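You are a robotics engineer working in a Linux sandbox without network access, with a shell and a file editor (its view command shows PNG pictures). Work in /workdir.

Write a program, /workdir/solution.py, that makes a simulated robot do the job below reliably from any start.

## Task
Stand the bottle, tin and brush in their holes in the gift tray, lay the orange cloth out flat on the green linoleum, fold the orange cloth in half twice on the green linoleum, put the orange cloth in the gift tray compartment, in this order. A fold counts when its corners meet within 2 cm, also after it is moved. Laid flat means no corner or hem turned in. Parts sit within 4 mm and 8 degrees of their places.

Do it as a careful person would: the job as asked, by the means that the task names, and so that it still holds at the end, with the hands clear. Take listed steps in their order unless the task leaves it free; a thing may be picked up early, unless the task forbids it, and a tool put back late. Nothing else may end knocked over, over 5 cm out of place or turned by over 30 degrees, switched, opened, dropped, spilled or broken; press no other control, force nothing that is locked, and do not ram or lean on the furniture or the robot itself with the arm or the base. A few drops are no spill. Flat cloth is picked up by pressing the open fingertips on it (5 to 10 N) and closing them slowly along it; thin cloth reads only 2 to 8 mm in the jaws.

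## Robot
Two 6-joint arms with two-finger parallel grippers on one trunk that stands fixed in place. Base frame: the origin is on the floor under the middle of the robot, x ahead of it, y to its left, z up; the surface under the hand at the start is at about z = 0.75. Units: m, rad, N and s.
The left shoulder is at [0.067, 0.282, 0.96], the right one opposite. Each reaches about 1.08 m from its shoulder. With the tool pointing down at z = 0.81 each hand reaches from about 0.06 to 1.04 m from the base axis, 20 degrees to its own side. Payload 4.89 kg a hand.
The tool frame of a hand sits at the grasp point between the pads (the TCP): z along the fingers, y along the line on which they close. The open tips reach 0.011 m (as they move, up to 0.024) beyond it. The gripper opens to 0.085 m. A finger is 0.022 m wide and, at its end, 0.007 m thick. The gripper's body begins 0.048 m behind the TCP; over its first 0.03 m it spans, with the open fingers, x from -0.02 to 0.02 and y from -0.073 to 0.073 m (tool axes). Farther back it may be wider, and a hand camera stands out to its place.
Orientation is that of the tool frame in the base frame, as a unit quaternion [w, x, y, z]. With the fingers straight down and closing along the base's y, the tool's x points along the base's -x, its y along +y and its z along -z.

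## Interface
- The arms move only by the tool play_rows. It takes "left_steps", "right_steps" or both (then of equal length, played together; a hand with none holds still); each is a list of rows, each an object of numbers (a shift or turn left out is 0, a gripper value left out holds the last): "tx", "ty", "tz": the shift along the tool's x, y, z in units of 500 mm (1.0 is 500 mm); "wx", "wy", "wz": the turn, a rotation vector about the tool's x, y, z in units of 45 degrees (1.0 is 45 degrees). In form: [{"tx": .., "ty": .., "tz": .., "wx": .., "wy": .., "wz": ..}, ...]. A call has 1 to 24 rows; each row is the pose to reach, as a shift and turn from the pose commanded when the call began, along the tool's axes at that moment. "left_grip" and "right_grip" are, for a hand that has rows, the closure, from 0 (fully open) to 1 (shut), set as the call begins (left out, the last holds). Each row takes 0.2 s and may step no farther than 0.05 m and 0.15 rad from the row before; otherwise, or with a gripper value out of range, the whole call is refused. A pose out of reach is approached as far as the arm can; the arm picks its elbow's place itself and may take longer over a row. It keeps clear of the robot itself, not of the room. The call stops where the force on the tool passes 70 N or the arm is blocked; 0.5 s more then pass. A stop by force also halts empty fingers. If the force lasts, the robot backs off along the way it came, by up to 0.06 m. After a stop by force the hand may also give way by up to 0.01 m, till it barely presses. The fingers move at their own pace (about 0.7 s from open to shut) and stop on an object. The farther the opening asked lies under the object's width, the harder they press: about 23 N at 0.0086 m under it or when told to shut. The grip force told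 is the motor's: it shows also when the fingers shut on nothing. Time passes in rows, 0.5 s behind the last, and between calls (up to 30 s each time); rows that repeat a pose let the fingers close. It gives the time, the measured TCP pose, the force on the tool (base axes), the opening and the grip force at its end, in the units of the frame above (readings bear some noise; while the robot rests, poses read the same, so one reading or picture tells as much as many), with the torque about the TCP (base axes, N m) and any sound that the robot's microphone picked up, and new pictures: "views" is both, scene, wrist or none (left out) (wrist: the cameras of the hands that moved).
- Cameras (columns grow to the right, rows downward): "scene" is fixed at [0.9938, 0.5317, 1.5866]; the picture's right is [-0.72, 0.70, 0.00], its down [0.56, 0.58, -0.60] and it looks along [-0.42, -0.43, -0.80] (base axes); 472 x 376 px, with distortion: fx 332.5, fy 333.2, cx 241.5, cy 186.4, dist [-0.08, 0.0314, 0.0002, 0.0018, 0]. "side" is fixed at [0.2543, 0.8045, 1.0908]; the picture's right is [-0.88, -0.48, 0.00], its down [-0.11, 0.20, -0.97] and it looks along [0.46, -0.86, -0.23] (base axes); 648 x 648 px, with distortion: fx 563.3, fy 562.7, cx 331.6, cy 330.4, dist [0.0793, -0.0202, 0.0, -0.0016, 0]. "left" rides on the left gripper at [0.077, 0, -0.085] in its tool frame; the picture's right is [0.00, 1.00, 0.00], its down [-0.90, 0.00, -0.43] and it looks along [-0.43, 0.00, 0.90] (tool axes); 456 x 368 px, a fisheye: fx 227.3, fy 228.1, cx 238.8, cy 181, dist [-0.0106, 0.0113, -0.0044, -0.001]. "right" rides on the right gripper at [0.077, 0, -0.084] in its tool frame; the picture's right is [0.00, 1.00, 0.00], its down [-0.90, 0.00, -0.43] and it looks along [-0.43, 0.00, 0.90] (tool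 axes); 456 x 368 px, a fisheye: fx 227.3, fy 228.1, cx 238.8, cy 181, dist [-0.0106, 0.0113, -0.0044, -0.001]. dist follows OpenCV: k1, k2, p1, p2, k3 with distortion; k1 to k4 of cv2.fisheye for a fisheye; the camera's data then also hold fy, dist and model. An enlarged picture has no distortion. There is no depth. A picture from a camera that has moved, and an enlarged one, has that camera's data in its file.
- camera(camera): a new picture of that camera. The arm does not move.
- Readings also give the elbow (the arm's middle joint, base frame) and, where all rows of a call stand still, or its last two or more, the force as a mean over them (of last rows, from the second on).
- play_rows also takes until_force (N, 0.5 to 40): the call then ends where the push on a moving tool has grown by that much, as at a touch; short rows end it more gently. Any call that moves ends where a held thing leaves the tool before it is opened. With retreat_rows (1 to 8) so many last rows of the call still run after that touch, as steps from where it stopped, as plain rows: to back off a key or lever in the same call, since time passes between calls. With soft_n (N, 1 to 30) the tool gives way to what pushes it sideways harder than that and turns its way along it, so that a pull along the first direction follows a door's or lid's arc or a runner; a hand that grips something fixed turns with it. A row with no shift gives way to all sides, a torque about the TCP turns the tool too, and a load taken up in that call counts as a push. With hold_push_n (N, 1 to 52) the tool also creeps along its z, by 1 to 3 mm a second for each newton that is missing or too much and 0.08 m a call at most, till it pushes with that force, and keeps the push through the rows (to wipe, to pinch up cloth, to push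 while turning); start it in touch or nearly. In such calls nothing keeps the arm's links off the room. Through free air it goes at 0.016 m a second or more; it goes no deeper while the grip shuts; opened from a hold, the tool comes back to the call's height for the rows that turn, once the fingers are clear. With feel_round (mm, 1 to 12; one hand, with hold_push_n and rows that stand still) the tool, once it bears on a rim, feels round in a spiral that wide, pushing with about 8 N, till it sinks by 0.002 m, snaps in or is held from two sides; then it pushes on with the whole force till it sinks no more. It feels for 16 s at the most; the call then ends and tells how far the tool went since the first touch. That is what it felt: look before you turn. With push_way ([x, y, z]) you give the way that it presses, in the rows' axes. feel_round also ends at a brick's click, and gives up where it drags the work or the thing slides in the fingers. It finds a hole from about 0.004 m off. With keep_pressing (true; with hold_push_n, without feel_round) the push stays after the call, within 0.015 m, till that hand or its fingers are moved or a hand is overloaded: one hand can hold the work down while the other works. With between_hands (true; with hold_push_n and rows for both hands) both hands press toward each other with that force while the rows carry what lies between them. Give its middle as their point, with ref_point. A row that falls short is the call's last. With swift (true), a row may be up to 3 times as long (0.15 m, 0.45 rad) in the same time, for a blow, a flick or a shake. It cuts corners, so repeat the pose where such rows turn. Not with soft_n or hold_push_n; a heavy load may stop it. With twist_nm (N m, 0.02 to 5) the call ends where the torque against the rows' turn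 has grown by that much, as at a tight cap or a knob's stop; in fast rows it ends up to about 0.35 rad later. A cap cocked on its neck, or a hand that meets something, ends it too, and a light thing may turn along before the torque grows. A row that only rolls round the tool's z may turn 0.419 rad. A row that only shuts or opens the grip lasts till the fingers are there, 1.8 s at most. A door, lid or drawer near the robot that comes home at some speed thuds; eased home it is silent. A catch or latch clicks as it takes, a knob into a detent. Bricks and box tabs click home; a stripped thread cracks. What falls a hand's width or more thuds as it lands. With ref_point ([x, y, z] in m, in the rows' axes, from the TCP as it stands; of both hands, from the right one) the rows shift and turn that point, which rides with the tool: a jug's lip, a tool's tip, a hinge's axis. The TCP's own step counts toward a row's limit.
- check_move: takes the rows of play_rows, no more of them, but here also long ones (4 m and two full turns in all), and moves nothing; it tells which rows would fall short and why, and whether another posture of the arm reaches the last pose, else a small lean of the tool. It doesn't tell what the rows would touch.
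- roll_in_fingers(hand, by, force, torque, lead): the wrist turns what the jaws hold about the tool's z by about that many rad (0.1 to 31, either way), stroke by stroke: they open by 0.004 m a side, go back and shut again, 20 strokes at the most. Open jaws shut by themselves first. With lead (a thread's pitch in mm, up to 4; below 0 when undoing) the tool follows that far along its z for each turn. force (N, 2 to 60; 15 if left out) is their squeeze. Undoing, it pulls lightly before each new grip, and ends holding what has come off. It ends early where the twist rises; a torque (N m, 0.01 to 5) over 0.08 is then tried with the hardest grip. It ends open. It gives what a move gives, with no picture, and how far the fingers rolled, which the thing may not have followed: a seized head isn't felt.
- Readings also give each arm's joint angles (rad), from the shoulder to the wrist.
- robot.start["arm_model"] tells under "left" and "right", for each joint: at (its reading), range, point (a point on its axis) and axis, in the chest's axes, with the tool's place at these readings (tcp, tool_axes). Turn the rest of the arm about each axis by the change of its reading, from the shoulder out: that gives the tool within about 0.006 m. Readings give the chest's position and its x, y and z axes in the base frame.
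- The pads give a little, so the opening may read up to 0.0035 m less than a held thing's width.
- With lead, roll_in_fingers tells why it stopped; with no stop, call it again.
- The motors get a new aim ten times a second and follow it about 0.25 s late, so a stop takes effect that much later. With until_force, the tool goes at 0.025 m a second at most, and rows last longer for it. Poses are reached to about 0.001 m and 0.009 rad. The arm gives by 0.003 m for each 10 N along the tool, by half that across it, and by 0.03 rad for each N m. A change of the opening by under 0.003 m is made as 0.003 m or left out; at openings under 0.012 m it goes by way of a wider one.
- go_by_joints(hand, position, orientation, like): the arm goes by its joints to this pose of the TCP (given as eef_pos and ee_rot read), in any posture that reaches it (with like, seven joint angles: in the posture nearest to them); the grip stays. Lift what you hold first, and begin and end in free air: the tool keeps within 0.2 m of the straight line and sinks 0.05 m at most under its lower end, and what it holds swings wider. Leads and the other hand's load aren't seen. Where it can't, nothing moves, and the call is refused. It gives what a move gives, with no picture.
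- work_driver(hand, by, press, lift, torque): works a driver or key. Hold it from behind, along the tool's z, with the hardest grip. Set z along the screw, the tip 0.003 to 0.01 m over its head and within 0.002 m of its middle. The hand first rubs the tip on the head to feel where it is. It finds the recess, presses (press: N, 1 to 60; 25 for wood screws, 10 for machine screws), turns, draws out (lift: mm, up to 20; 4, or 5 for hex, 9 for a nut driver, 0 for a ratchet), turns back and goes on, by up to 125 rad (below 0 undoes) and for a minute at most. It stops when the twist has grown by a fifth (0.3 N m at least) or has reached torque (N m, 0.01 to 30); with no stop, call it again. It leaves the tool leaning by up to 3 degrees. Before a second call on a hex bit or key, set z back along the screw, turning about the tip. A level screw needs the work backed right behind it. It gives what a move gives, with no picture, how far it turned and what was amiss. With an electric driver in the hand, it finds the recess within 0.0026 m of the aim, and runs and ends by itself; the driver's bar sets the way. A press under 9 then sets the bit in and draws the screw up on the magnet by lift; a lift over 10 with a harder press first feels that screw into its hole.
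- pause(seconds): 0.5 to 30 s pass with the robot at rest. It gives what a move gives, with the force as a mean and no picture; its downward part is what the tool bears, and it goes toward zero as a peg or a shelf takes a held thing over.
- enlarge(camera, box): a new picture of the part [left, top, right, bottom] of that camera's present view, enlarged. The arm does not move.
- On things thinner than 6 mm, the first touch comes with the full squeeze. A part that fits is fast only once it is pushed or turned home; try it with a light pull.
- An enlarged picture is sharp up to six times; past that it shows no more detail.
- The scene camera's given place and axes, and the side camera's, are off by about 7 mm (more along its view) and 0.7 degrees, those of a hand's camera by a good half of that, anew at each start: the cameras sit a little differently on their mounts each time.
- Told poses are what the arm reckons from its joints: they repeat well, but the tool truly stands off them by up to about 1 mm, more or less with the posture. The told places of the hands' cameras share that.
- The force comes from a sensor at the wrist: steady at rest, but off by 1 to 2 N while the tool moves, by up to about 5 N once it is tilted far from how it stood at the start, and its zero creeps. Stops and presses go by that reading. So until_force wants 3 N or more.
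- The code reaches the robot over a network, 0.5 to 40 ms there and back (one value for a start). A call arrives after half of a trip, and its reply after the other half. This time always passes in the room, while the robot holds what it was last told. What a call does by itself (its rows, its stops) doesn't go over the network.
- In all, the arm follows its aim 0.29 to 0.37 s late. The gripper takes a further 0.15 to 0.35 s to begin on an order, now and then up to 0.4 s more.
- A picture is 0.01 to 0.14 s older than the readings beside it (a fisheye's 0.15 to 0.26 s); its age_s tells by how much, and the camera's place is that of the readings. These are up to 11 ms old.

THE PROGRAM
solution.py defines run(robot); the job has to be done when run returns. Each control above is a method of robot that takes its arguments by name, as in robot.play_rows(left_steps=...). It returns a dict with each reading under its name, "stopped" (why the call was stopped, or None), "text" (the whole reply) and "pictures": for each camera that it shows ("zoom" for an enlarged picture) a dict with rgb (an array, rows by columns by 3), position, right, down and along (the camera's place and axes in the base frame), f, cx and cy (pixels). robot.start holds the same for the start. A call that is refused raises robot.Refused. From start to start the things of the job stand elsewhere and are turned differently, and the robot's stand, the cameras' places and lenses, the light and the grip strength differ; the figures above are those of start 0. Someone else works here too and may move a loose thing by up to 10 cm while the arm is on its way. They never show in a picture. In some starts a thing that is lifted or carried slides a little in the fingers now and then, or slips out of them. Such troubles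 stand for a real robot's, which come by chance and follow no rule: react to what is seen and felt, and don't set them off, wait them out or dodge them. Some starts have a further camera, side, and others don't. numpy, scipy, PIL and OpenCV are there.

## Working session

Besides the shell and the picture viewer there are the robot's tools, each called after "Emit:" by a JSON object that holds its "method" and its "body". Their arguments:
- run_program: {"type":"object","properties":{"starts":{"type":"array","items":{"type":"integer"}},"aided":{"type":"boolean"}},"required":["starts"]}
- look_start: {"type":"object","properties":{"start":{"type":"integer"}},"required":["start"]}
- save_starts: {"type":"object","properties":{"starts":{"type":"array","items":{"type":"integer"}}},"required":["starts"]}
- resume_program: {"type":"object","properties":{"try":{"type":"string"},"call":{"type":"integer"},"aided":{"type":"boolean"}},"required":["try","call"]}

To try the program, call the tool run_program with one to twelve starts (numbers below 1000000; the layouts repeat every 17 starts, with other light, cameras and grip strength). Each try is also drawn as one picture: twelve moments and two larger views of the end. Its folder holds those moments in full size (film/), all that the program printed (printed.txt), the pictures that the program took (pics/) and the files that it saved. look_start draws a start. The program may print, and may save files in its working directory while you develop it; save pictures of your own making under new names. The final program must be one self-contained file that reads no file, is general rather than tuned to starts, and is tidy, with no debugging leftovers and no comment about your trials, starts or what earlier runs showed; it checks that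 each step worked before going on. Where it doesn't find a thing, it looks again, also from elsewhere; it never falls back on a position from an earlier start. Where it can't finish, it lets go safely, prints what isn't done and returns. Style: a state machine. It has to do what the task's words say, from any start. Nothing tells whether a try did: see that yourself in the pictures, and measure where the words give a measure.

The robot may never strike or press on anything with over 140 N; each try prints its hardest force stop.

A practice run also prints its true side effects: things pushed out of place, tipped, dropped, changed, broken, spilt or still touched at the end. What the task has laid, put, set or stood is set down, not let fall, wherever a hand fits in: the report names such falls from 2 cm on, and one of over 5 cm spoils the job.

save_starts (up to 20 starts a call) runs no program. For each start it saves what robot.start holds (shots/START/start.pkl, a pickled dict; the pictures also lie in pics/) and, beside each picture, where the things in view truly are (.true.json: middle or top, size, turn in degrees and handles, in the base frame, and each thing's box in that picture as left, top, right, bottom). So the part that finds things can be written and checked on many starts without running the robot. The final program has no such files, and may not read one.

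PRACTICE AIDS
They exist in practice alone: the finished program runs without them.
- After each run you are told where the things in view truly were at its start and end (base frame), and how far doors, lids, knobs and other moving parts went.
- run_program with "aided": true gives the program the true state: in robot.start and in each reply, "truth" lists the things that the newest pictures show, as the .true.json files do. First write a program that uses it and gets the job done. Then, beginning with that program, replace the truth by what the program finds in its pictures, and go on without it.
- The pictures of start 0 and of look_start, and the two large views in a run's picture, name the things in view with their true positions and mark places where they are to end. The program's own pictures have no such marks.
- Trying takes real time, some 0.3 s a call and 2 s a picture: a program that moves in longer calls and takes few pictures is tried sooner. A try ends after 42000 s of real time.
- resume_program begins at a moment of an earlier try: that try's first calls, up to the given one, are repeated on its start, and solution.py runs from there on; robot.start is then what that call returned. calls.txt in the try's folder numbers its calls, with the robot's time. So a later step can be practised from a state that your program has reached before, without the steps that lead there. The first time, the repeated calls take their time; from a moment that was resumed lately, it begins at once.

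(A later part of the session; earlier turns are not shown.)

```bash
cd /workdir/dev; cat parts.py
```

```text
# ---------------------------------------------------------------- the tray and its parts

# Height, depth of the hole, height of the finger tips in the grasp, and the grasps: (turn against the thing, width).
PARTS = {
    "bottle": dict(height=0.089, depth=0.022, tips=0.030, grasps=[(0, 0.035)]),
    "tin": dict(height=0.03, depth=0.012, tips=0.016, grasps=[(0, 0.05)]),
    "brush": dict(height=0.04, depth=0.018, tips=0.024, grasps=[(0, 0.028), (np.pi / 2, 0.06)]),
}
# Of a fallen part: its width, the height at which the pads take it, and the turns after which it lies the same.
FALLEN = {
    "lying bottle": (0.035, 0.0175, [0]), "lying tin": (0.05, 0.025, [0]), "lying brush": (0.06, 0.017, [0]),
    "upturned tin": (0.05, 0.016, range(0, 360, 30)), "upturned brush": (0.06, 0.016, [0, 180]),
}
TRAY_FLOOR = TABLE + 0.005
HOVER = 0.014

Grasp = namedtuple("Grasp", "name turn width pitch")


class Tray:
    """Stands the parts in the gift tray and slides it about, all with the right hand."""

    def __init__(self, bench):
        self.bench, self.arms, self.eyes, self.things = bench, bench.arms, bench.eyes, bench.things
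        self.filled, self.bottomed = [], {}
        self.grasp = self.load = None
        self.shifted = np.zeros(2)

    def seat(self, name, tray=None):
        tray = tray or self.things["tray"]
        return Pose(tray.world(HOLES[name][0]), tray.yaw, TRAY_TOP - PARTS[name]["depth"])

    def next_part(self):
        return next((name for name in PARTS if name not in self.filled), None)

    def _note(self, tray):
        self.things.update({name: self.seat(name, tray) for name in self.filled}, tray=tray)

    def _sight(self):
        """The tray's pose near the known one, as the right hand's camera shows it now, and how well that fits."""
        held = self.grasp and self.grasp.name
        skins = [skin(name, self.things[name]) for name in PARTS if name in self.things and name != held]
        if held:
            skins.append(placed(self.load, self.arms.pos("right"), self.arms.rot("right")))
        return fit_edges("tray", hidden(self.eyes.wide("right"), skins), self.things["tray"], (0.008, 0.004, 0.002))

    def _confirm(self):
        pose, score = self._sight()
        if score < 0.36 or norm(pose.xy - self.things["tray"].xy) > 0.008:
            raise Trouble("the tray is no longer where it was")

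    def _look_down(self, xy, z, yaw=None):
        yaw = np.clip(yaw_of(self.arms.rot("right")) if yaw is None else yaw, -1.5, 1.5)
        over = self.bench.overhead("right", xy, z + 0.18, yaw)
        self.bench.travel(FULL_OPENING, right=over, left=self.bench.parked("left"))

    def find(self, name=None):
        """Measures the tray's pose from above; from over a part's hole, with the hand turned as for setting it in."""
        for lost in [False] * ("tray" in self.things) + [True]:
            if lost:
                self.bench.seek("tray")
                self._note(self.things["tray"])
            if name:
                seat, grasp = self.seat(name), Grasp(name, *PARTS[name]["grasps"][0], 0)
                self._look_down(seat.xy, seat.base + PARTS[name]["height"], self._setting_yaw(grasp)[1])
            else:
                self._look_down(self.things["tray"].xy, TRAY_TOP + 0.09)
            pose, score = self._sight()
            if score > 0.5:
                return self._note(pose)

    # ---- parts

    def _level(self, name, xy):
        """The level on which a part at this place stands."""
        local = self.things["tray"].local(xy)
        if norm(local - HOLES[name][0]) < 0.005:
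            return self.seat(name).base
        if outside(local, COMPARTMENT[1], COMPARTMENT[0]) < 0:
            return TRAY_FLOOR
        return TRAY_TOP if outside(local, TRAY_HALF) < 0 else TABLE

    def measure(self, name):
        """Looks straight down on a part for its exact pose."""
        bench = self.bench
        if name not in self.things:
            bench.seek(name)
        for misses in range(5):
            guess, top = self.things[name], PARTS[name]["height"]
            guess.base = self._level(name, guess.xy)
            yaw = None if guess.fall or guess.base != TABLE else self._plan(name)[1]
            self._look_down(guess.xy, guess.base + top, yaw)
            pic = self.eyes.close("right", guess.xy, 0.075 if guess.fall else 0.055, guess.base + top)
            if bench.spot(name, [pic], guess.xy, 0.025, guess.base, 0.3):
                pose, score = self.things[name], 1
                if not pose.fall:
                    pose, score = fit_edges(name, pic, pose, (0.003, 0.0015))
                self.things[name], pose.fit = pose, score
                settled = self._level(name, pose.xy) == guess.base or misses > 0 and guess.base > TRAY_FLOOR
                if score > 0.42 and settled and norm(pose.xy - guess.xy) < 0.022:
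                    return pose
                if misses < 2:
                    continue
            if misses > 1 or not bench.spot(name, [self.eyes.wide("right")], guess.xy, 0.15):
                bench.seek(name, 3 if misses > 1 else 1)
        raise Trouble(f"the {name} does not show clearly")

    def measure_free(self, name):
        """Measures a part; one that lies too near a wall of the compartment for a finger is first drawn off it."""
        for _ in range(4):
            pose, tray = self.measure(name), self.things["tray"]
            balls = skin(name, pose)
            gap = -outside(tray.local(balls), COMPARTMENT[1], COMPARTMENT[0]).max()
            if pose.base != TRAY_FLOOR or gap > 0.02 or (pose.fall or name) == "bottle":
                return pose
            inward = unit(tray.world(COMPARTMENT[0]) - pose.xy)
            self._drag(at(balls[:, :2].mean(0) - 0.006 * inward, balls[:, 2].max()), 0.032 * inward)
            pose.xy = pose.xy + 0.024 * inward
        return self.measure(name)

    def _drag(self, top, shift):
        """Presses lightly on the top of a part and slides or rolls it along."""
        arms, rot = self.arms, tool(wrap(heading(shift), np.pi))
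        self.bench.travel(0, right=by_tips(top + UP * 0.025, rot))
        arms.go(dict(right=by_tips(top - UP * 0.006, rot)), step=0.004, until_force=3)
        arms.go(dict(right=(arms.pos("right") + at(shift, 0), None)), step=0.005, rest=1, hold_push_n=3)
        self.bench.lift_off(["right"], 0.04)

    @staticmethod
    def _hold(grasp, pose, yaw):
        """The tool's pose in a grasp of the part."""
        rot = tool(yaw, grasp.pitch)
        pad = at(pose.xy, pose.base + PARTS[grasp.name]["tips"] + 0.007 + 0.009 * abs(grasp.pitch))
        return pad - rot[:, 2] * (tip_reach(grasp.width) - 0.007), rot

    def _best_yaw(self, grasp, pose, spare, things):
        yaws = np.arange(-1.8, 1.81, 0.3)
        if grasp.name == "brush":
            yaws = [y for y in wrap(pose.yaw + grasp.turn + np.array([0, np.pi])) if abs(y) < 2.2]

        def worth(yaw):
            pos, rot = self._hold(grasp, pose, yaw)
            reach = self.arms.spare_reach("right", pos + UP * 0.05, rot)
            return min(self.bench.room("right", pos, rot, grasp.width + spare, things), 2 * reach) - 0.001 * abs(yaw)

        return max((worth(yaw), yaw) for yaw in yaws)

    def _setting_yaw(self, grasp):
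        return self._best_yaw(grasp, self.seat(grasp.name), 0.012, self.bench.others(grasp.name, "tray"))

    def _around(self, name):
        """The things that may be in the way of taking a part."""
        return self.bench.others(name, *["tray"] * (self.things[name].base != TABLE))

    def _plan(self, name):
        """The roomiest grasp for taking a part and setting it in, and the tool's yaw at the part."""
        pose, around, plans = self.things[name], self._around(name), []
        for pitch in (0, 0.15, -0.15, 0.3, 0.45):
            for rank, (turn, width) in enumerate(PARTS[name]["grasps"]):
                grasp = Grasp(name, turn, width, pitch)
                take = self._best_yaw(grasp, pose, 0.024, around)
                give = self._setting_yaw(grasp)
                plans.append((min(take[0], give[0]) - 0.02 * abs(pitch) - 0.004 * rank, grasp, take[1]))
            if max(plans)[0] > 0.011:
                break
        return max(plans)[1:]

    def take(self, name):
        grasp, yaw = self._plan(name)
        self._seize(grasp, *self._hold(grasp, self.things[name], yaw))

    def _seize(self, grasp, pos, rot):
        """Comes down on a part, if it is still there, and closes the fingers on it."""
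        arms, name, pose = self.arms, grasp.name, self.things[grasp.name]
        balls = skin(name, pose)
        above = at(pos, balls[:, 2].max() + 0.015 + tip_reach(grasp.width))
        self.bench.travel(min(grasp.width + 0.024, FULL_OPENING), right=(above, rot))
        still, score = locate(pose.fall or name, [self.eyes.wide("right")], pose.xy, 0.025, pose.base, 0.001)
        if score < 0.26 or norm(still.xy - pose.xy) > (0.022 if name == "brush" or pose.fall else 0.007):
            raise Trouble(f"the {name} has been moved")
        self.bench.move(dict(right=(pos, rot)), step=0.02, until_force=6)
        arms.grip(["right"], grasp.width - 0.012)
        if abs(arms.opening("right") - grasp.width) > 0.005:
            raise Trouble(f"the {name} is not in the fingers")
        self.grasp, self.load = grasp, np.c_[(balls[:, :3] - arms.pos("right")) @ arms.rot("right"), balls[:, 3]]

    def turn_over(self, name):
        """Takes a fallen part with a leaning hand, turns it a quarter turn toward standing and sets it down."""
        pose, options = self.things[name], []
        width, pad, turns = FALLEN[pose.fall]
        for turn in np.radians(turns):
            for pitch in (-0.8, -0.95, -1.1, 0.75, 0.6, 0.45):
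                yaw = wrap(pose.yaw + turn + np.pi * (pitch > 0))
                rot = tool(yaw, pitch)
                pos = at(pose.xy, pose.base + pad) - rot[:, 2] * (tip_reach(width) - 0.007)
                room = min(self.bench.room("right", pos, rot, width + 0.024, self._around(name)),
                           2 * self.arms.spare_reach("right", pos + UP * 0.05, rot), 0.01)
                worth = room - 0.01 * abs(abs(pitch) - 0.8) - 0.001 * abs(yaw) - (abs(yaw) > 2.3)
                options.append((worth, pitch, yaw, pos))
        _, pitch, yaw, pos = max(options, key=lambda option: option[0])
        self._seize(Grasp(name, 0, width, pitch), pos, tool(yaw, pitch))
        self.bench.move(dict(right=(pos + UP * 0.05, None)), step=0.025)
        self._put_down([tool(yaw, pitch - np.sign(pitch) * np.pi / 2) for yaw in (-1.5, -1, -0.5, 0, 0.5, 1, 1.5)])

    def _carry(self, pos, rot):
        self.bench.move(*self.bench.route("right", pos, rot, load=self.load, ignore=[self.grasp.name]), step=0.025)

    def set_in(self):
        """Carries the part in the fingers to its hole and lowers it in, feeling for the hole if it meets the rim."""
        arms, grasp, name = self.arms, self.grasp, self.grasp.name
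        depth = PARTS[name]["depth"]
        pos, rot = self._hold(grasp, self.seat(name), self._setting_yaw(grasp)[1])
        self._carry(pos + UP * (depth + HOVER), rot)
        self._confirm()
        arms.go(dict(right=(pos - UP * 0.01, rot)), step=0.004, until_force=4)
        touch = arms.pos("right")[2]
        if touch > pos[2] + 0.7 * depth:
            arms.grip(["right"], None, 3, hold_push_n=9, feel_round=5, push_way=[float(v) for v in rot.T @ -UP])
            if arms.pos("right")[2] > max(pos[2] + 0.7 * depth, touch - 0.005):
                raise Trouble(f"the {name} does not go into its hole")
        self.bottomed[name] = abs(arms.pos("right")[2] - pos[2]) < 0.004
        self._leave(self.seat(name))

    def _leave(self, pose):
        """Opens the fingers on the part, which now has this pose, and lifts them clear of it."""
        arms, name, width, self.grasp = self.arms, self.grasp.name, self.grasp.width, None
        arms.grip(["right"], width + 0.012)
        self.things[name] = pose
        self.bench.lift_off(["right"], pose.base + PARTS[name]["height"] + 0.02 - arms.tips("right")[2])

    def _put_down(self, rots):
        """Sets the part in the fingers down in the nearest free place on the table, at one of these orientations."""
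        arms, grasp, things = self.arms, self.grasp, self.bench.others(self.grasp.name)
        here, options = placed(self.load, arms.pos("right"), arms.rot("right"))[:, :2].mean(0), []
        for rot in rots:
            balls = placed(self.load, 0, rot)
            for shift in lattice([(-0.16, 0.16)] * 2, 0.033):
                pos = at(here + shift - balls[:, :2].mean(0), TABLE - balls[:, 2].min())
                room = min(self.bench.room("right", pos, rot, grasp.width + 0.024, things),
                           clearance(balls + (*pos, 0), things) - 0.015, here[0] + shift[0] - self.bench.edge - 0.05,
                           2 * arms.spare_reach("right", pos + UP * 0.06, rot))
                worth = room - 0.02 * norm(shift) - 0.001 * norm(turn_between(arms.rot("right"), rot))
                options.append((worth, here + shift, pos, rot))
        _, xy, pos, rot = max(options, key=lambda option: option[0])
        self._carry(pos + UP * 0.025, rot)
        arms.go(dict(right=(pos - UP * 0.02, rot)), step=0.005, until_force=4)
        self._leave(Pose(xy))

    def take_out(self, name):
        """Puts a part that sits badly on the tray back on the table, where it can be taken squarely."""
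        self.take(name)
        self.bench.lift_off(["right"], 0.036)
        self._put_down([self.arms.rot("right")])

    def let_go(self):
        """Puts down a part that is still in the fingers."""
        arms, grasp = self.arms, self.grasp
        if not grasp:
            return
        balls = placed(self.load, arms.pos("right"), arms.rot("right"))
        if arms.opening("right") < grasp.width - 0.006:
            self.things[grasp.name], self.grasp = Pose(balls[:, :2].mean(0)), None
            return
        self.bench.lift_off(["right"], max(0, TRAY_TOP + HOVER - balls[:, 2].min()))
        if self.bench.spot("tray", [self.eyes.wide("right")], self.things["tray"].xy, 0.14):
            self._note(self.things["tray"])
        self._put_down([arms.rot("right")])

    def stands(self, name):
        """Looks whether the part stands in its hole; one that is tilted in it shows a top of the wrong shape."""
        self.find(name)
        self.filled = [other for other in self.filled if other != name]
        self.things[name] = seat = self.seat(name)
        pose = self.measure(name)
        square = name != "brush" or abs(wrap(pose.yaw - seat.yaw, np.pi)) < 0.12
        if not pose.fall and square and norm(pose.xy - seat.xy) < 0.004 and (pose.fit > 0.85 or self.bottomed[name]):
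            self.filled.append(name)
            self.things[name] = self.seat(name)
        return name in self.filled

    # ---- sliding the tray

    def solids(self, tray):
        """The tray at a pose, and the parts that stand in it."""
        return dict({name: self.seat(name, tray) for name in self.filled}, tray=tray)

    def lack_of_reach(self, tray, middles):
        return max(0, 0.012 - min(self.arms.spare_reach("right", at(tray.world(m), 0.85), tool()) for m in middles))

    def free_shift(self, fault):
        """The shortest free slide after which the tray's pose has no fault; failing that, the one with the least."""
        tray, things = self.things["tray"], self.bench.others("tray", *self.filled)
        rim_balls = skin("tray", tray)[::2]
        need = min(0.015, clearance(rim_balls, things) - 0.002)
        best = (fault(tray), np.zeros(2))
        for angle in np.radians(range(0, 360, 10)):
            for length in np.arange(0.01, 0.26, 0.01):
                shift = way(angle) * length
                balls = rim_balls + (*shift, 0, 0)
                near_edge = balls[:, 0].min() < self.bench.lino[0] - LINO
                if 0.05 * length > best[0] or near_edge or clearance(balls, things) < need:
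                    break
                cost = fault(Pose(tray.xy + shift, tray.yaw)) + 0.05 * length
                if cost < best[0]:
                    best = (cost, shift)
        return best[1]

    def slide(self, shift):
        """Takes the tray by a wall of its compartment and slides it over the table."""
        arms, tray, opening = self.arms, self.things["tray"], 0.034
        points, normals = rim(np.add(COMPARTMENT[1], 0.003), COMPARTMENT[0], 0.02)
        options, fixed = [], self.bench.others("tray", *self.filled)
        for point, normal in zip(points, normals):
            if normal[1] >= 0 and abs(across(normal) @ (point - COMPARTMENT[0])) < 0.07:
                for pitch in (0, 0.25, -0.25):
                    rot, xy = tool(wrap(heading(normal @ tray.axes) - np.pi / 2, np.pi), pitch), tray.world(point)
                    pos = at(xy, TABLE + 0.016) - rot[:, 2] * tip_reach(0)
                    room = min(self.bench.room("right", pos + UP * 0.04, rot, opening, {}),
                               self.bench.room("right", pos, rot, opening, self.bench.others("tray")),
                               self.bench.room("right", pos + at(shift, 0), rot, opening, fixed))
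                    lever = abs(across(unit(shift)) @ (xy - tray.xy))
                    options.append((room - 0.1 * lever - 0.01 * abs(pitch), len(options), point, rot))
        point, rot = max(options)[2:]
        wall = lambda z: by_tips(at(tray.world(point), z), rot)
        self.bench.travel(opening, right=wall(TRAY_TOP + 0.05), left=self.bench.parked("left"))
        self._confirm()
        self.bench.move(dict(right=wall(TRAY_TOP + 0.008)))
        self.bench.move(dict(right=wall(TABLE + 0.016)), step=0.01, until_force=8)
        arms.grip(["right"], 0)
        if not 0.002 < arms.opening("right") < 0.011:
            raise Trouble("the tray's wall is not in the fingers")
        start = arms.pos("right")
        arms.go(dict(right=(start + at(shift, 0), None)), step=0.014)
        went = (arms.pos("right") - start)[:2]
        self._note(Pose(tray.xy + went, tray.yaw))
        self.shifted += went
        arms.grip(["right"], 0.026)
        self.bench.lift_off(["right"], 0.08)
        self.find()
        self.shifted += self.things["tray"].xy - tray.xy - went
```

```bash
cd /workdir/dev; cat clothvis.py cloth.py
```

```text
# ---------------------------------------------------------------- seeing the cloth

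DIAGONAL = CLOTH * np.sqrt(2)

Hold = namedtuple("Hold", "xy inward flaw")


def fit_line(points):
    middle = points.mean(0)
    direction = np.linalg.svd(points - middle, full_matrices=False)[2][0]
    return middle, direction * np.sign(direction @ (points[-1] - points[0]))


def cloth_mask(plan, pic, lino, tray):
    """The largest orange patch of a plan; on the linoleum a paler tint will do than over the wooden tray."""
    red, yellow, bright = np.moveaxis(plan.redraw(tints(pic["rgb"])) - pic["lino"], -1, 0)
    on_lino = outside(plan.xy, (LINO, LINO), lino) < -0.004
    oak = np.minimum(*(outside(tray.local(plan.crossings(z)), TRAY_HALF) for z in (TABLE, TRAY_TOP))) < 0.008
    least = np.where(oak, np.where(bright > -0.05, 0.88, 1.25), np.where(on_lino, 0.62, 0.88))
    warm = (red + yellow > least) & (yellow > 0.15) & plan.seen
    labels, count = ndimage.label(ndimage.binary_opening(warm))
    orange = ndimage.sum((red > 0.62) & (yellow > 0.45) & (bright > -0.35), labels, np.arange(count + 1))
    orange[0] = 0
    disc = cv2.getStructuringElement(cv2.MORPH_ELLIPSE, (2 * int(0.006 / plan.cell) + 1,) * 2)
    mask = cv2.morphologyEx((labels == np.argmax(orange)).astype(np.uint8), cv2.MORPH_CLOSE, disc)
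    return ndimage.binary_fill_holes(mask) & (orange.max() * plan.cell ** 2 > 0.002)


class Corner:
    """A place where the cloth's outline turns sharply; its hems are the two ways along the outline."""

    def __init__(self, sheet, index):
        self.index, runs = index, [sheet.straight_run(index, sense) for sense in (1, -1)]
        (a, u), (b, v) = [fit_line(sheet.stretch(index, sense * 3, sense * min(run, 34)))
                          for sense, run in zip((1, -1), runs)]
        tip = a + u * np.linalg.lstsq(np.c_[u, -v], b - a, rcond=None)[0][0]
        self.blunt = float(np.linalg.norm(sheet.line - tip, axis=1).min())
        self.xy = tip if self.blunt < 0.004 else sheet.line[index]
        self.hems, self.inward, self.run = (u, v), unit(u + v), min(runs) / 1000
        self.angle = float(np.arccos(np.clip(u @ v, -1, 1)))
        patch = self.xy + lattice([(0.003, 0.03)] * 2, 0.002) @ np.array([u, v])
        self.shading = float(np.std(sheet.plan.sample(sheet.bright, patch)))
        self.flaw = (abs(self.angle - np.pi / 2) / 0.25 + max(0, self.blunt - 0.002) / 0.0015
                     + self.shading / 0.08 + max(0, 0.05 - self.run) / 0.02)


class Sheet:
    """The cloth as a picture shows it: its outline in steps of a millimetre, with the cloth on its left, and the
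    quadrangle nearest to that, with its sides, what is cut off its corners and how far the outline bulges from it."""

    def __init__(self, pic, centre, half, z, lino, tray):
        self.plan = plan = Plan(pic, centre, half, z)
        self.mask = cloth_mask(plan, pic, lino, tray)
        self.area = float(self.mask.sum()) * plan.cell ** 2
        if not self.area:
            raise NotSeen("the cloth is not in the picture")
        self.bright = plan.redraw(tints(pic["rgb"], 1.5)[..., 2])
        border = max(cv2.findContours(self.mask.astype(np.uint8), cv2.RETR_EXTERNAL, cv2.CHAIN_APPROX_NONE)[0], key=len)
        line = ndimage.gaussian_filter1d(plan.place(border[:, 0]), 1.0, axis=0, mode="wrap")
        if np.sum(line[:, 0] * np.roll(line[:, 1], -1) - line[:, 1] * np.roll(line[:, 0], -1)) < 0:
            line = line[::-1]
        line = np.vstack([line, line[:1]])
        run = np.r_[0, np.cumsum(np.linalg.norm(np.diff(line, axis=0), axis=1))]
        self.line = np.stack([np.interp(np.arange(0, run[-1], 0.001), run, line[:, k]) for k in (0, 1)], -1)
        self.middle = plan.xy[self.mask].mean(0)
        self.hidden = plan.sample(ndimage.minimum_filter(plan.seen, 9, mode="constant"), self.line) < 0.5
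        ahead, behind = np.roll(self.line, -12, 0) - self.line, self.line - np.roll(self.line, 12, 0)
        turn = np.arctan2(behind[:, 0] * ahead[:, 1] - behind[:, 1] * ahead[:, 0], np.sum(ahead * behind, 1))
        sharp = (turn > 0.6) & (turn == ndimage.maximum_filter1d(turn, 21, mode="wrap")) & ~self.hidden
        self.corners = [Corner(self, int(i)) for i in np.flatnonzero(sharp)]
        self.quad = self._quad()
        sides = np.roll(self.quad, -1, 0) - self.quad
        self.sides = np.linalg.norm(sides, axis=1)
        self.skew = wrap(heading(sides[0] - sides[2] - across(sides[1] - sides[3])), np.pi / 2)
        self.cuts = np.array([np.linalg.norm(self.line - xy, axis=1).min() for xy in self.quad])
        depths = [(self.line - xy) @ across(unit(side)) for xy, side in zip(self.quad, sides)]
        self.bulge = np.abs(np.min(depths, 0)).max()

    def stretch(self, index, first, last):
        """A piece of the outline, counted from index."""
        return self.line[(index + np.arange(first, last, np.sign(last - first))) % len(self.line)]

    def straight_run(self, index, sense):
        """For how many millimetres from index on the outline stays near a straight chord."""
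        best = 8
        for count in range(12, min(300, len(self.line) // 2), 4):
            part = self.stretch(index, 3 * sense, count * sense)
            if np.abs((part - part[0]) @ across(unit(part[-1] - part[0]))).max() > 0.002 + count * 2.7e-5:
                break
            best = count
        return best

    def _quad(self):
        """Where the sides of a four-sided outline would meet, against the clock from the near right corner."""
        box = cv2.boxPoints(cv2.minAreaRect(self.line.astype(np.float32) * 1000)) / 1000
        box = box[np.argsort([heading(p - box.mean(0)) for p in box])]
        corners = []
        for k, point in enumerate(box):
            ways, offsets = [unit(box[(k + sense) % 4] - point) for sense in (1, -1)], []
            for u, v in (ways, ways[::-1]):
                along, deep = (self.line - point) @ u, (self.line - point) @ v
                near = deep[(0.018 < along) & (along < 0.07) & (deep < 0.04)]
                offsets.append(v * (np.median(near) if len(near) else 0.04))
            corners.append(point + sum(offsets))
        return np.array(corners)

    def is_spread(self):
        """Whether the cloth lies mostly open, in four sides."""
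        return self.area > 0.6 * CLOTH ** 2 and self.sides.min() > 0.6 * CLOTH and self.sides.max() < CLOTH + 0.02

    def is_open(self):
        """Whether the cloth lies as a square, though a corner or hem may be turned in."""
        return self.area > 0.84 * CLOTH ** 2 and self.sides.min() > CLOTH - 0.04 and self.sides.max() < CLOTH + 0.012

    def is_flat(self, play):
        """Whether no corner or hem is turned in; the play allows for creases, which shorten the cloth a little."""
        whole = self.area > (0.945 - 4 * play) * CLOTH ** 2 and self.sides.min() > CLOTH - 0.011 - play
        straight = max(self.cuts.max(), self.bulge) < 0.0065 + play / 2
        return self.is_open() and whole and straight and not self.hidden.any()

    def is_folded(self, length, width, play=0.0):
        """Whether the outline is that of a rectangle whose layers cover one another."""
        sides = np.sort(self.sides)
        fits = lambda two, size: size - 0.018 - play < two[0] and two[1] < size + 0.009 + play
        whole = self.area > 0.86 * (length - play) * (width - play)
        return whole and fits(sides[:2], width) and fits(sides[2:], length)

    def corner_near(self, xy, out):
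        """The place of a corner near xy whose hems run along x and y and face the ways that the signs of out give."""
        along = np.roll(self.line, -4, 0) - np.roll(self.line, 4, 0)
        outward, corner = -across(along.T).T / 0.008 * out, np.array(xy)
        for reach in (0.08, 0.045):
            near = ~self.hidden & (np.linalg.norm(self.line - corner, axis=1) < reach)
            for axis in (0, 1):
                hem = self.line[near & (outward[:, axis] > 0.88), axis]
                if len(hem) > 12:
                    corner[axis] = np.median(hem)
        return corner

    def holds(self):
        """Places at which to take hold: the corners and, as a last choice, other outermost points of the outline."""
        holds = [Hold(c.xy, c.inward, min(c.flaw, 5)) for c in self.corners]
        hull = cv2.convexHull(self.line.astype(np.float32) * 1000)
        for index in range(0, len(self.line), 25):
            xy, along = fit_line(self.stretch(index, -14, 15))
            outermost = cv2.pointPolygonTest(hull, tuple(xy * 1000), True) < 6
            if outermost and not self.hidden[index] and all(norm(xy - hold.xy) > 0.02 for hold in holds):
                holds.append(Hold(self.line[index], across(along), 7))
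        return holds

    def hems(self):
        """Hems that lie out between two clean corners, the best first; of each the corner to the left comes first."""
        hems = []
        for left in self.corners:
            for right in self.corners:
                span = left.xy - right.xy
                in_line = min(max(u @ unit(span) for u in right.hems), max(-u @ unit(span) for u in left.hems))
                doubt = max(left.flaw, right.flaw) + (CLOTH - norm(span)) / 0.02
                abreast = CLOTH - 0.05 < norm(span) < CLOTH + 0.015 and span[1] > 0.6 * norm(span)
                if abreast and in_line > 0.9 and doubt < 4:
                    hems.append((doubt - 5 * (left.xy + right.xy)[0], len(hems), left, right))
        return [hem[2:] for hem in sorted(hems)]


# ---------------------------------------------------------------- handling the cloth

CLOTH_PLACE = (-0.033, 0.038)


class NoRoom(Trouble):
    def __init__(self, xy):
        super().__init__("there is no room to pinch the cloth")
        self.xy = xy


class Cloth:
    """Finds the cloth, slides it, takes hold of it and lets it go."""

    def __init__(self, bench):
        self.bench, self.arms, self.eyes = bench, bench.arms, bench.eyes
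        self.seen_at = None
        self.holding = []

    @property
    def place(self):
        return self.bench.on_lino(*CLOTH_PLACE)

    def idle(self, *busy):
        return {h: self.bench.parked(h) for h in HANDS if h not in busy and h not in self.holding}

    def read(self, pic, xy, half, z=TABLE + 0.002):
        return Sheet(pic, xy, half, z, self.bench.lino, self.bench.things["tray"])

    def view(self, hand, xy, half, z=TABLE + 0.002):
        """Looks down on a patch with one hand, with the other out of the way."""
        pos, home = at(xy, TABLE + 1.55 * half), self.arms.homeward(hand, xy)
        while self.arms.spare_reach(hand, pos, tool()) < 0.012:
            pos[:2] += 0.01 * home
        while self.bench.room(hand, pos, tool(), FULL_OPENING, self.bench.things) < 0.015 and pos[2] < 1.15:
            pos[2] += 0.02
        self.bench.travel(FULL_OPENING, **{hand: (pos, tool())}, **self.idle(hand))
        sheet = self.read(self.eyes.close(hand, xy, half, z), xy, half, z)
        self.seen_at = sheet.middle
        return sheet

    def look(self):
        """Finds the cloth, wherever it lies, and gives a view of the whole of it."""
        places = [self.bench.on_lino(x, y) for x, y in ((0, 0.28), (0, 0), (0.05, -0.25), (0.15, 0.2))]
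        for xy in [self.seen_at] * (self.seen_at is not None) + places:
            for half in (0.19, 0.19, 0.24):
                try:
                    sheet = self.view("left" if xy[1] > self.bench.lino[1] - 0.12 else "right", xy, half)
                except NotSeen:
                    break
                if not sheet.hidden.any() or half > 0.2:
                    return sheet
                xy = sheet.middle
        raise Trouble("the cloth is not to be seen")

    def press(self, hands, force):
        """Lets hands that hover just over the cloth sink until they bear on it."""
        free = {h: self.arms.force(h)[2] for h in hands}
        for _ in range(4):
            self.arms.grip(hands, None, 3, hold_push_n=force)
            if all(self.arms.force(h)[2] - free[h] > 0.55 * force for h in hands):
                break

    def glide(self, start, end, turn=0.0, opening=0.06, level=TABLE, via=None):
        """Presses on the cloth at start and slides it as a whole, turning it; a wide turn is made at the end."""
        arms, z = self.arms, level + tip_reach(opening)
        hand = max(HANDS, key=lambda h: min(arms.spare_reach(h, at(xy, z + 0.05), tool()) for xy in (start, end)))
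        self.bench.travel(opening, **{hand: (at(start, z + 0.075), tool(-turn / 2))}, **self.idle(hand))
        self.bench.move({hand: (at(start, z + 0.025), None)}, {hand: (at(start, z + 0.007), None), "step": 0.009})
        self.press([hand], 6)
        legs = [(end, -turn / 2)] * bool(abs(turn) > 2) + [(via, turn / 2)] * (via is not None) + [(end, turn / 2)]
        stops = [{hand: (at(xy, arms.pos(hand)[2]), tool(yaw))} for xy, yaw in legs]
        arms.go(*stops, step=0.014, rest=1, hold_push_n=6)
        self.seen_at = self.seen_at + arms.pos(hand)[:2] - start
        self.bench.lift_off([hand], 0.07)

    def haul(self, start, end, turn):
        """Slides and turns the open cloth with both hands near the hem that leads; pushed by one, it would buckle."""
        def stop(middle, z, yaw, lead, **step):
            spots = {h: middle + lead * way(yaw) + SIDE[h] * 0.1 * across(way(yaw)) for h in HANDS}
            return dict({h: by_tips(at(xy, z), tool(yaw)) for h, xy in spots.items()}, **step)

        def spare(first, lead):
            legs = ((start, first), (via, first), (end, first + turn))
            return min(0.02, *(self.arms.spare_reach(h, *pose) for xy, yaw in legs
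                               for h, pose in stop(xy, TABLE + 0.07, yaw, lead).items()))

        if abs(turn) > 0.8:
            via, choices = end, [(-turn / 2 - bias, 0) for bias in (0, 0.2, 0.4, 0.6)]
        else:
            via, choices = start, [(-turn, np.clip(20 * (end - start)[0], -0.078, most)) for most in (0.078, 0.04, 0)]
        first, lead = max(choices, key=lambda choice: spare(*choice))
        if spare(first, lead) < 0.002:
            return self.glide(start, end, turn)
        self.bench.travel(0.025, **stop(start, TABLE + 0.07, first, lead))
        self.bench.move(stop(start, TABLE + 0.025, first, lead), stop(start, TABLE + 0.006, first, lead, step=0.009))
        self.press(HANDS, 5)
        z, shares = np.mean([self.arms.tips(h)[2] for h in HANDS]), np.linspace(0, 1, int(abs(turn) / 0.12) + 2)
        stops = [stop(via + (end - via) * t, z, first + turn * t, lead) for t in shares]
        self.arms.go(*stops, step=0.014, rest=1, hold_push_n=5)
        self.seen_at = end
        self.bench.lift_off(HANDS, 0.06)

    def shove(self, sheet, shift):
        """Slides the cloth by this much, pressing as near to its middle as there is room; off the tray it is lifted."""
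        depth = ndimage.distance_transform_edt(sheet.mask)[::10, ::10]

        def room(xy):
            balls = placed(gripper_balls(0.03), *by_tips(at(xy, TABLE), tool()))
            return min(clearance(balls, self.bench.things), xy[0] - self.bench.edge - 0.02, 0.01)

        inner = sheet.plan.xy[::10, ::10][depth > min(15, 0.7 * depth.max())]
        start = max(inner, key=lambda xy: room(xy) - 0.03 * norm(xy - sheet.middle))
        if room(start) < 0 and self.on_tray(sheet):
            return self._fetch(sheet.middle)
        self.glide(start, start + shift, opening=0.03)

    def on_tray(self, sheet):
        return outside(self.bench.things["tray"].local(sheet.middle), TRAY_HALF) < 0

    def _fetch(self, near):
        """Pinches the cloth up out of the compartment, well away from its walls, and lays it on the linoleum."""
        arms, tray = self.arms, self.bench.things["tray"]
        xy = tray.world(COMPARTMENT[0] + np.clip(tray.local(near) - COMPARTMENT[0], -0.04, 0.04))
        self.bench.travel(0.07, right=(at(xy, TRAY_TOP + 0.07), tool()), **self.idle("right"))
        arms.go(dict(right=(at(xy, TRAY_FLOOR + 0.02), None)), step=0.01, until_force=6)
        for opening in (0.07, 0.05, 0.035, 0.02, 0):
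            arms.grip(["right"], opening, 2, hold_push_n=7)
        self.holding = ["right"]
        self.bench.lift_off(["right"], 0.27)
        self.check_hold()
        self.let_go()

    def _stance(self, hand, xy, inward, opening, liked):
        """The pose with both finger tips on the table round xy, closing along inward."""
        options = []
        for yaw in wrap(heading(inward) + np.array([-0.5, 0.5]) * np.pi):
            for pitch in (0, 0.1, -0.1, 0.2, -0.2, 0.35, -0.35):
                rot = tool(yaw, pitch)
                pos = at(xy, TABLE + 0.001 + 0.011 * abs(pitch)) - rot[:, 2] * tip_reach(opening)
                room = min(self.bench.room(hand, pos, rot, opening, self.bench.things),
                           2 * self.arms.spare_reach(hand, pos + UP * 0.04, rot), 0.008)
                worth = room - 0.01 * abs(pitch) - 0.0002 * abs(yaw - liked) - (abs(yaw) > 2.3)
                options.append((worth, len(options), pos, rot))
        if max(options)[0] < -0.002:
            raise NoRoom(xy)
        return max(options)[2:]

    def nip(self, holds, depth, margin, liked=0.0):
        """At each hand's hold one finger presses the cloth down at this depth, while the other, from a margin
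        outside, sweeps the edge up against it."""
        arms, hands, opening = self.arms, list(holds), depth + margin
        poses = {h: self._stance(h, hold.xy + hold.inward * (depth - opening / 2), hold.inward, opening, liked)
                 for h, hold in holds.items()}
        raised = lambda by, **step: dict({h: (pos + UP * by, rot) for h, (pos, rot) in poses.items()}, **step)
        self.bench.travel(opening, **raised(0.07), **self.idle(*hands))
        self.bench.move(raised(0.02), raised(0.004, step=0.008))
        arms.grip(hands, None, 2, hold_push_n=7)
        for rest in np.linspace(opening, 0, int(opening / 0.02) + 2)[1:]:
            stop = {h: (arms.pos(h) + at(holds[h].inward, 0) * (opening - rest) / 2, None) for h in hands}
            arms.go(stop, rest=1, opening=rest, hold_push_n=7)
            opening = rest
        self.holding = self.holding + hands
        self.bench.lift_off(hands, 0.008)

    def empty_hands(self):
        return [h for h in self.holding if self.arms.opening(h) < 0.0006]

    def check_hold(self):
        if self.empty_hands():
            raise Trouble("the cloth is not in the fingers")

    def carry(self, *stops, step=0.035, **options):
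        """Takes the finger tips through the stops."""
        self.bench.move(*[{h: by_tips(*leg) for h, leg in stop.items()} for stop in stops], step=step, **options)
        self.check_hold()

    def release(self, ways_out, rise=0.004):
        """Opens the fingers a little and draws them out sideways, so that what they held falls that way."""
        hands = list(ways_out)
        self.arms.grip(hands, 0.015)
        self.holding = []
        self.arms.go({h: (self.arms.pos(h) + at(out, rise), None) for h, out in ways_out.items()}, step=0.013)
        self.bench.lift_off(hands, 0.08)

    def let_go(self):
        """Lays down on the linoleum whatever of the cloth a hand still holds."""
        arms, held = self.arms, [h for h in self.holding if h not in self.empty_hands()]
        for hand in self.empty_hands():
            arms.go({hand: (at(arms.pos(hand), max(arms.pos(hand)[2], TABLE + 0.14)), None)}, opening=0.03)
        self.holding = held
        if not held:
            return
        tips = np.mean([arms.tips(h) for h in held], 0)
        if tips[2] > TABLE + 0.04 or tips[0] < self.bench.lino[0] - LINO:
            self.bench.travel(**self.idle())
            trail = -AHEAD if len(held) > 1 else unit((-0.3, SIDE[held[0]]))
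            length = min(tips[2] - TABLE, 0.3)
            path = [at(self.place - trail * 0.2 * length, max(tips[2], TABLE + 0.07)),
                    at(self.place + trail * 0.45 * length, TABLE + 0.025)]
            rots = {h: leaned(tool(np.clip(yaw_of(arms.rot(h)), -1.5, 1.5)), (0, -SIDE[h]), 0.4) for h in held}
            spots = {h: at(arms.tips(h) - tips, 0) for h in held}
            arms.go({h: (arms.pos(h) + UP * (path[0][2] - tips[2]), None) for h in held},
                    *[{h: by_tips(point + spots[h], rots[h]) for h in held} for point in path], step=0.035)
            self.seen_at = self.place
        self.holding = []
        arms.grip(held, 0.04)
        self.bench.lift_off(held, 0.1)
```

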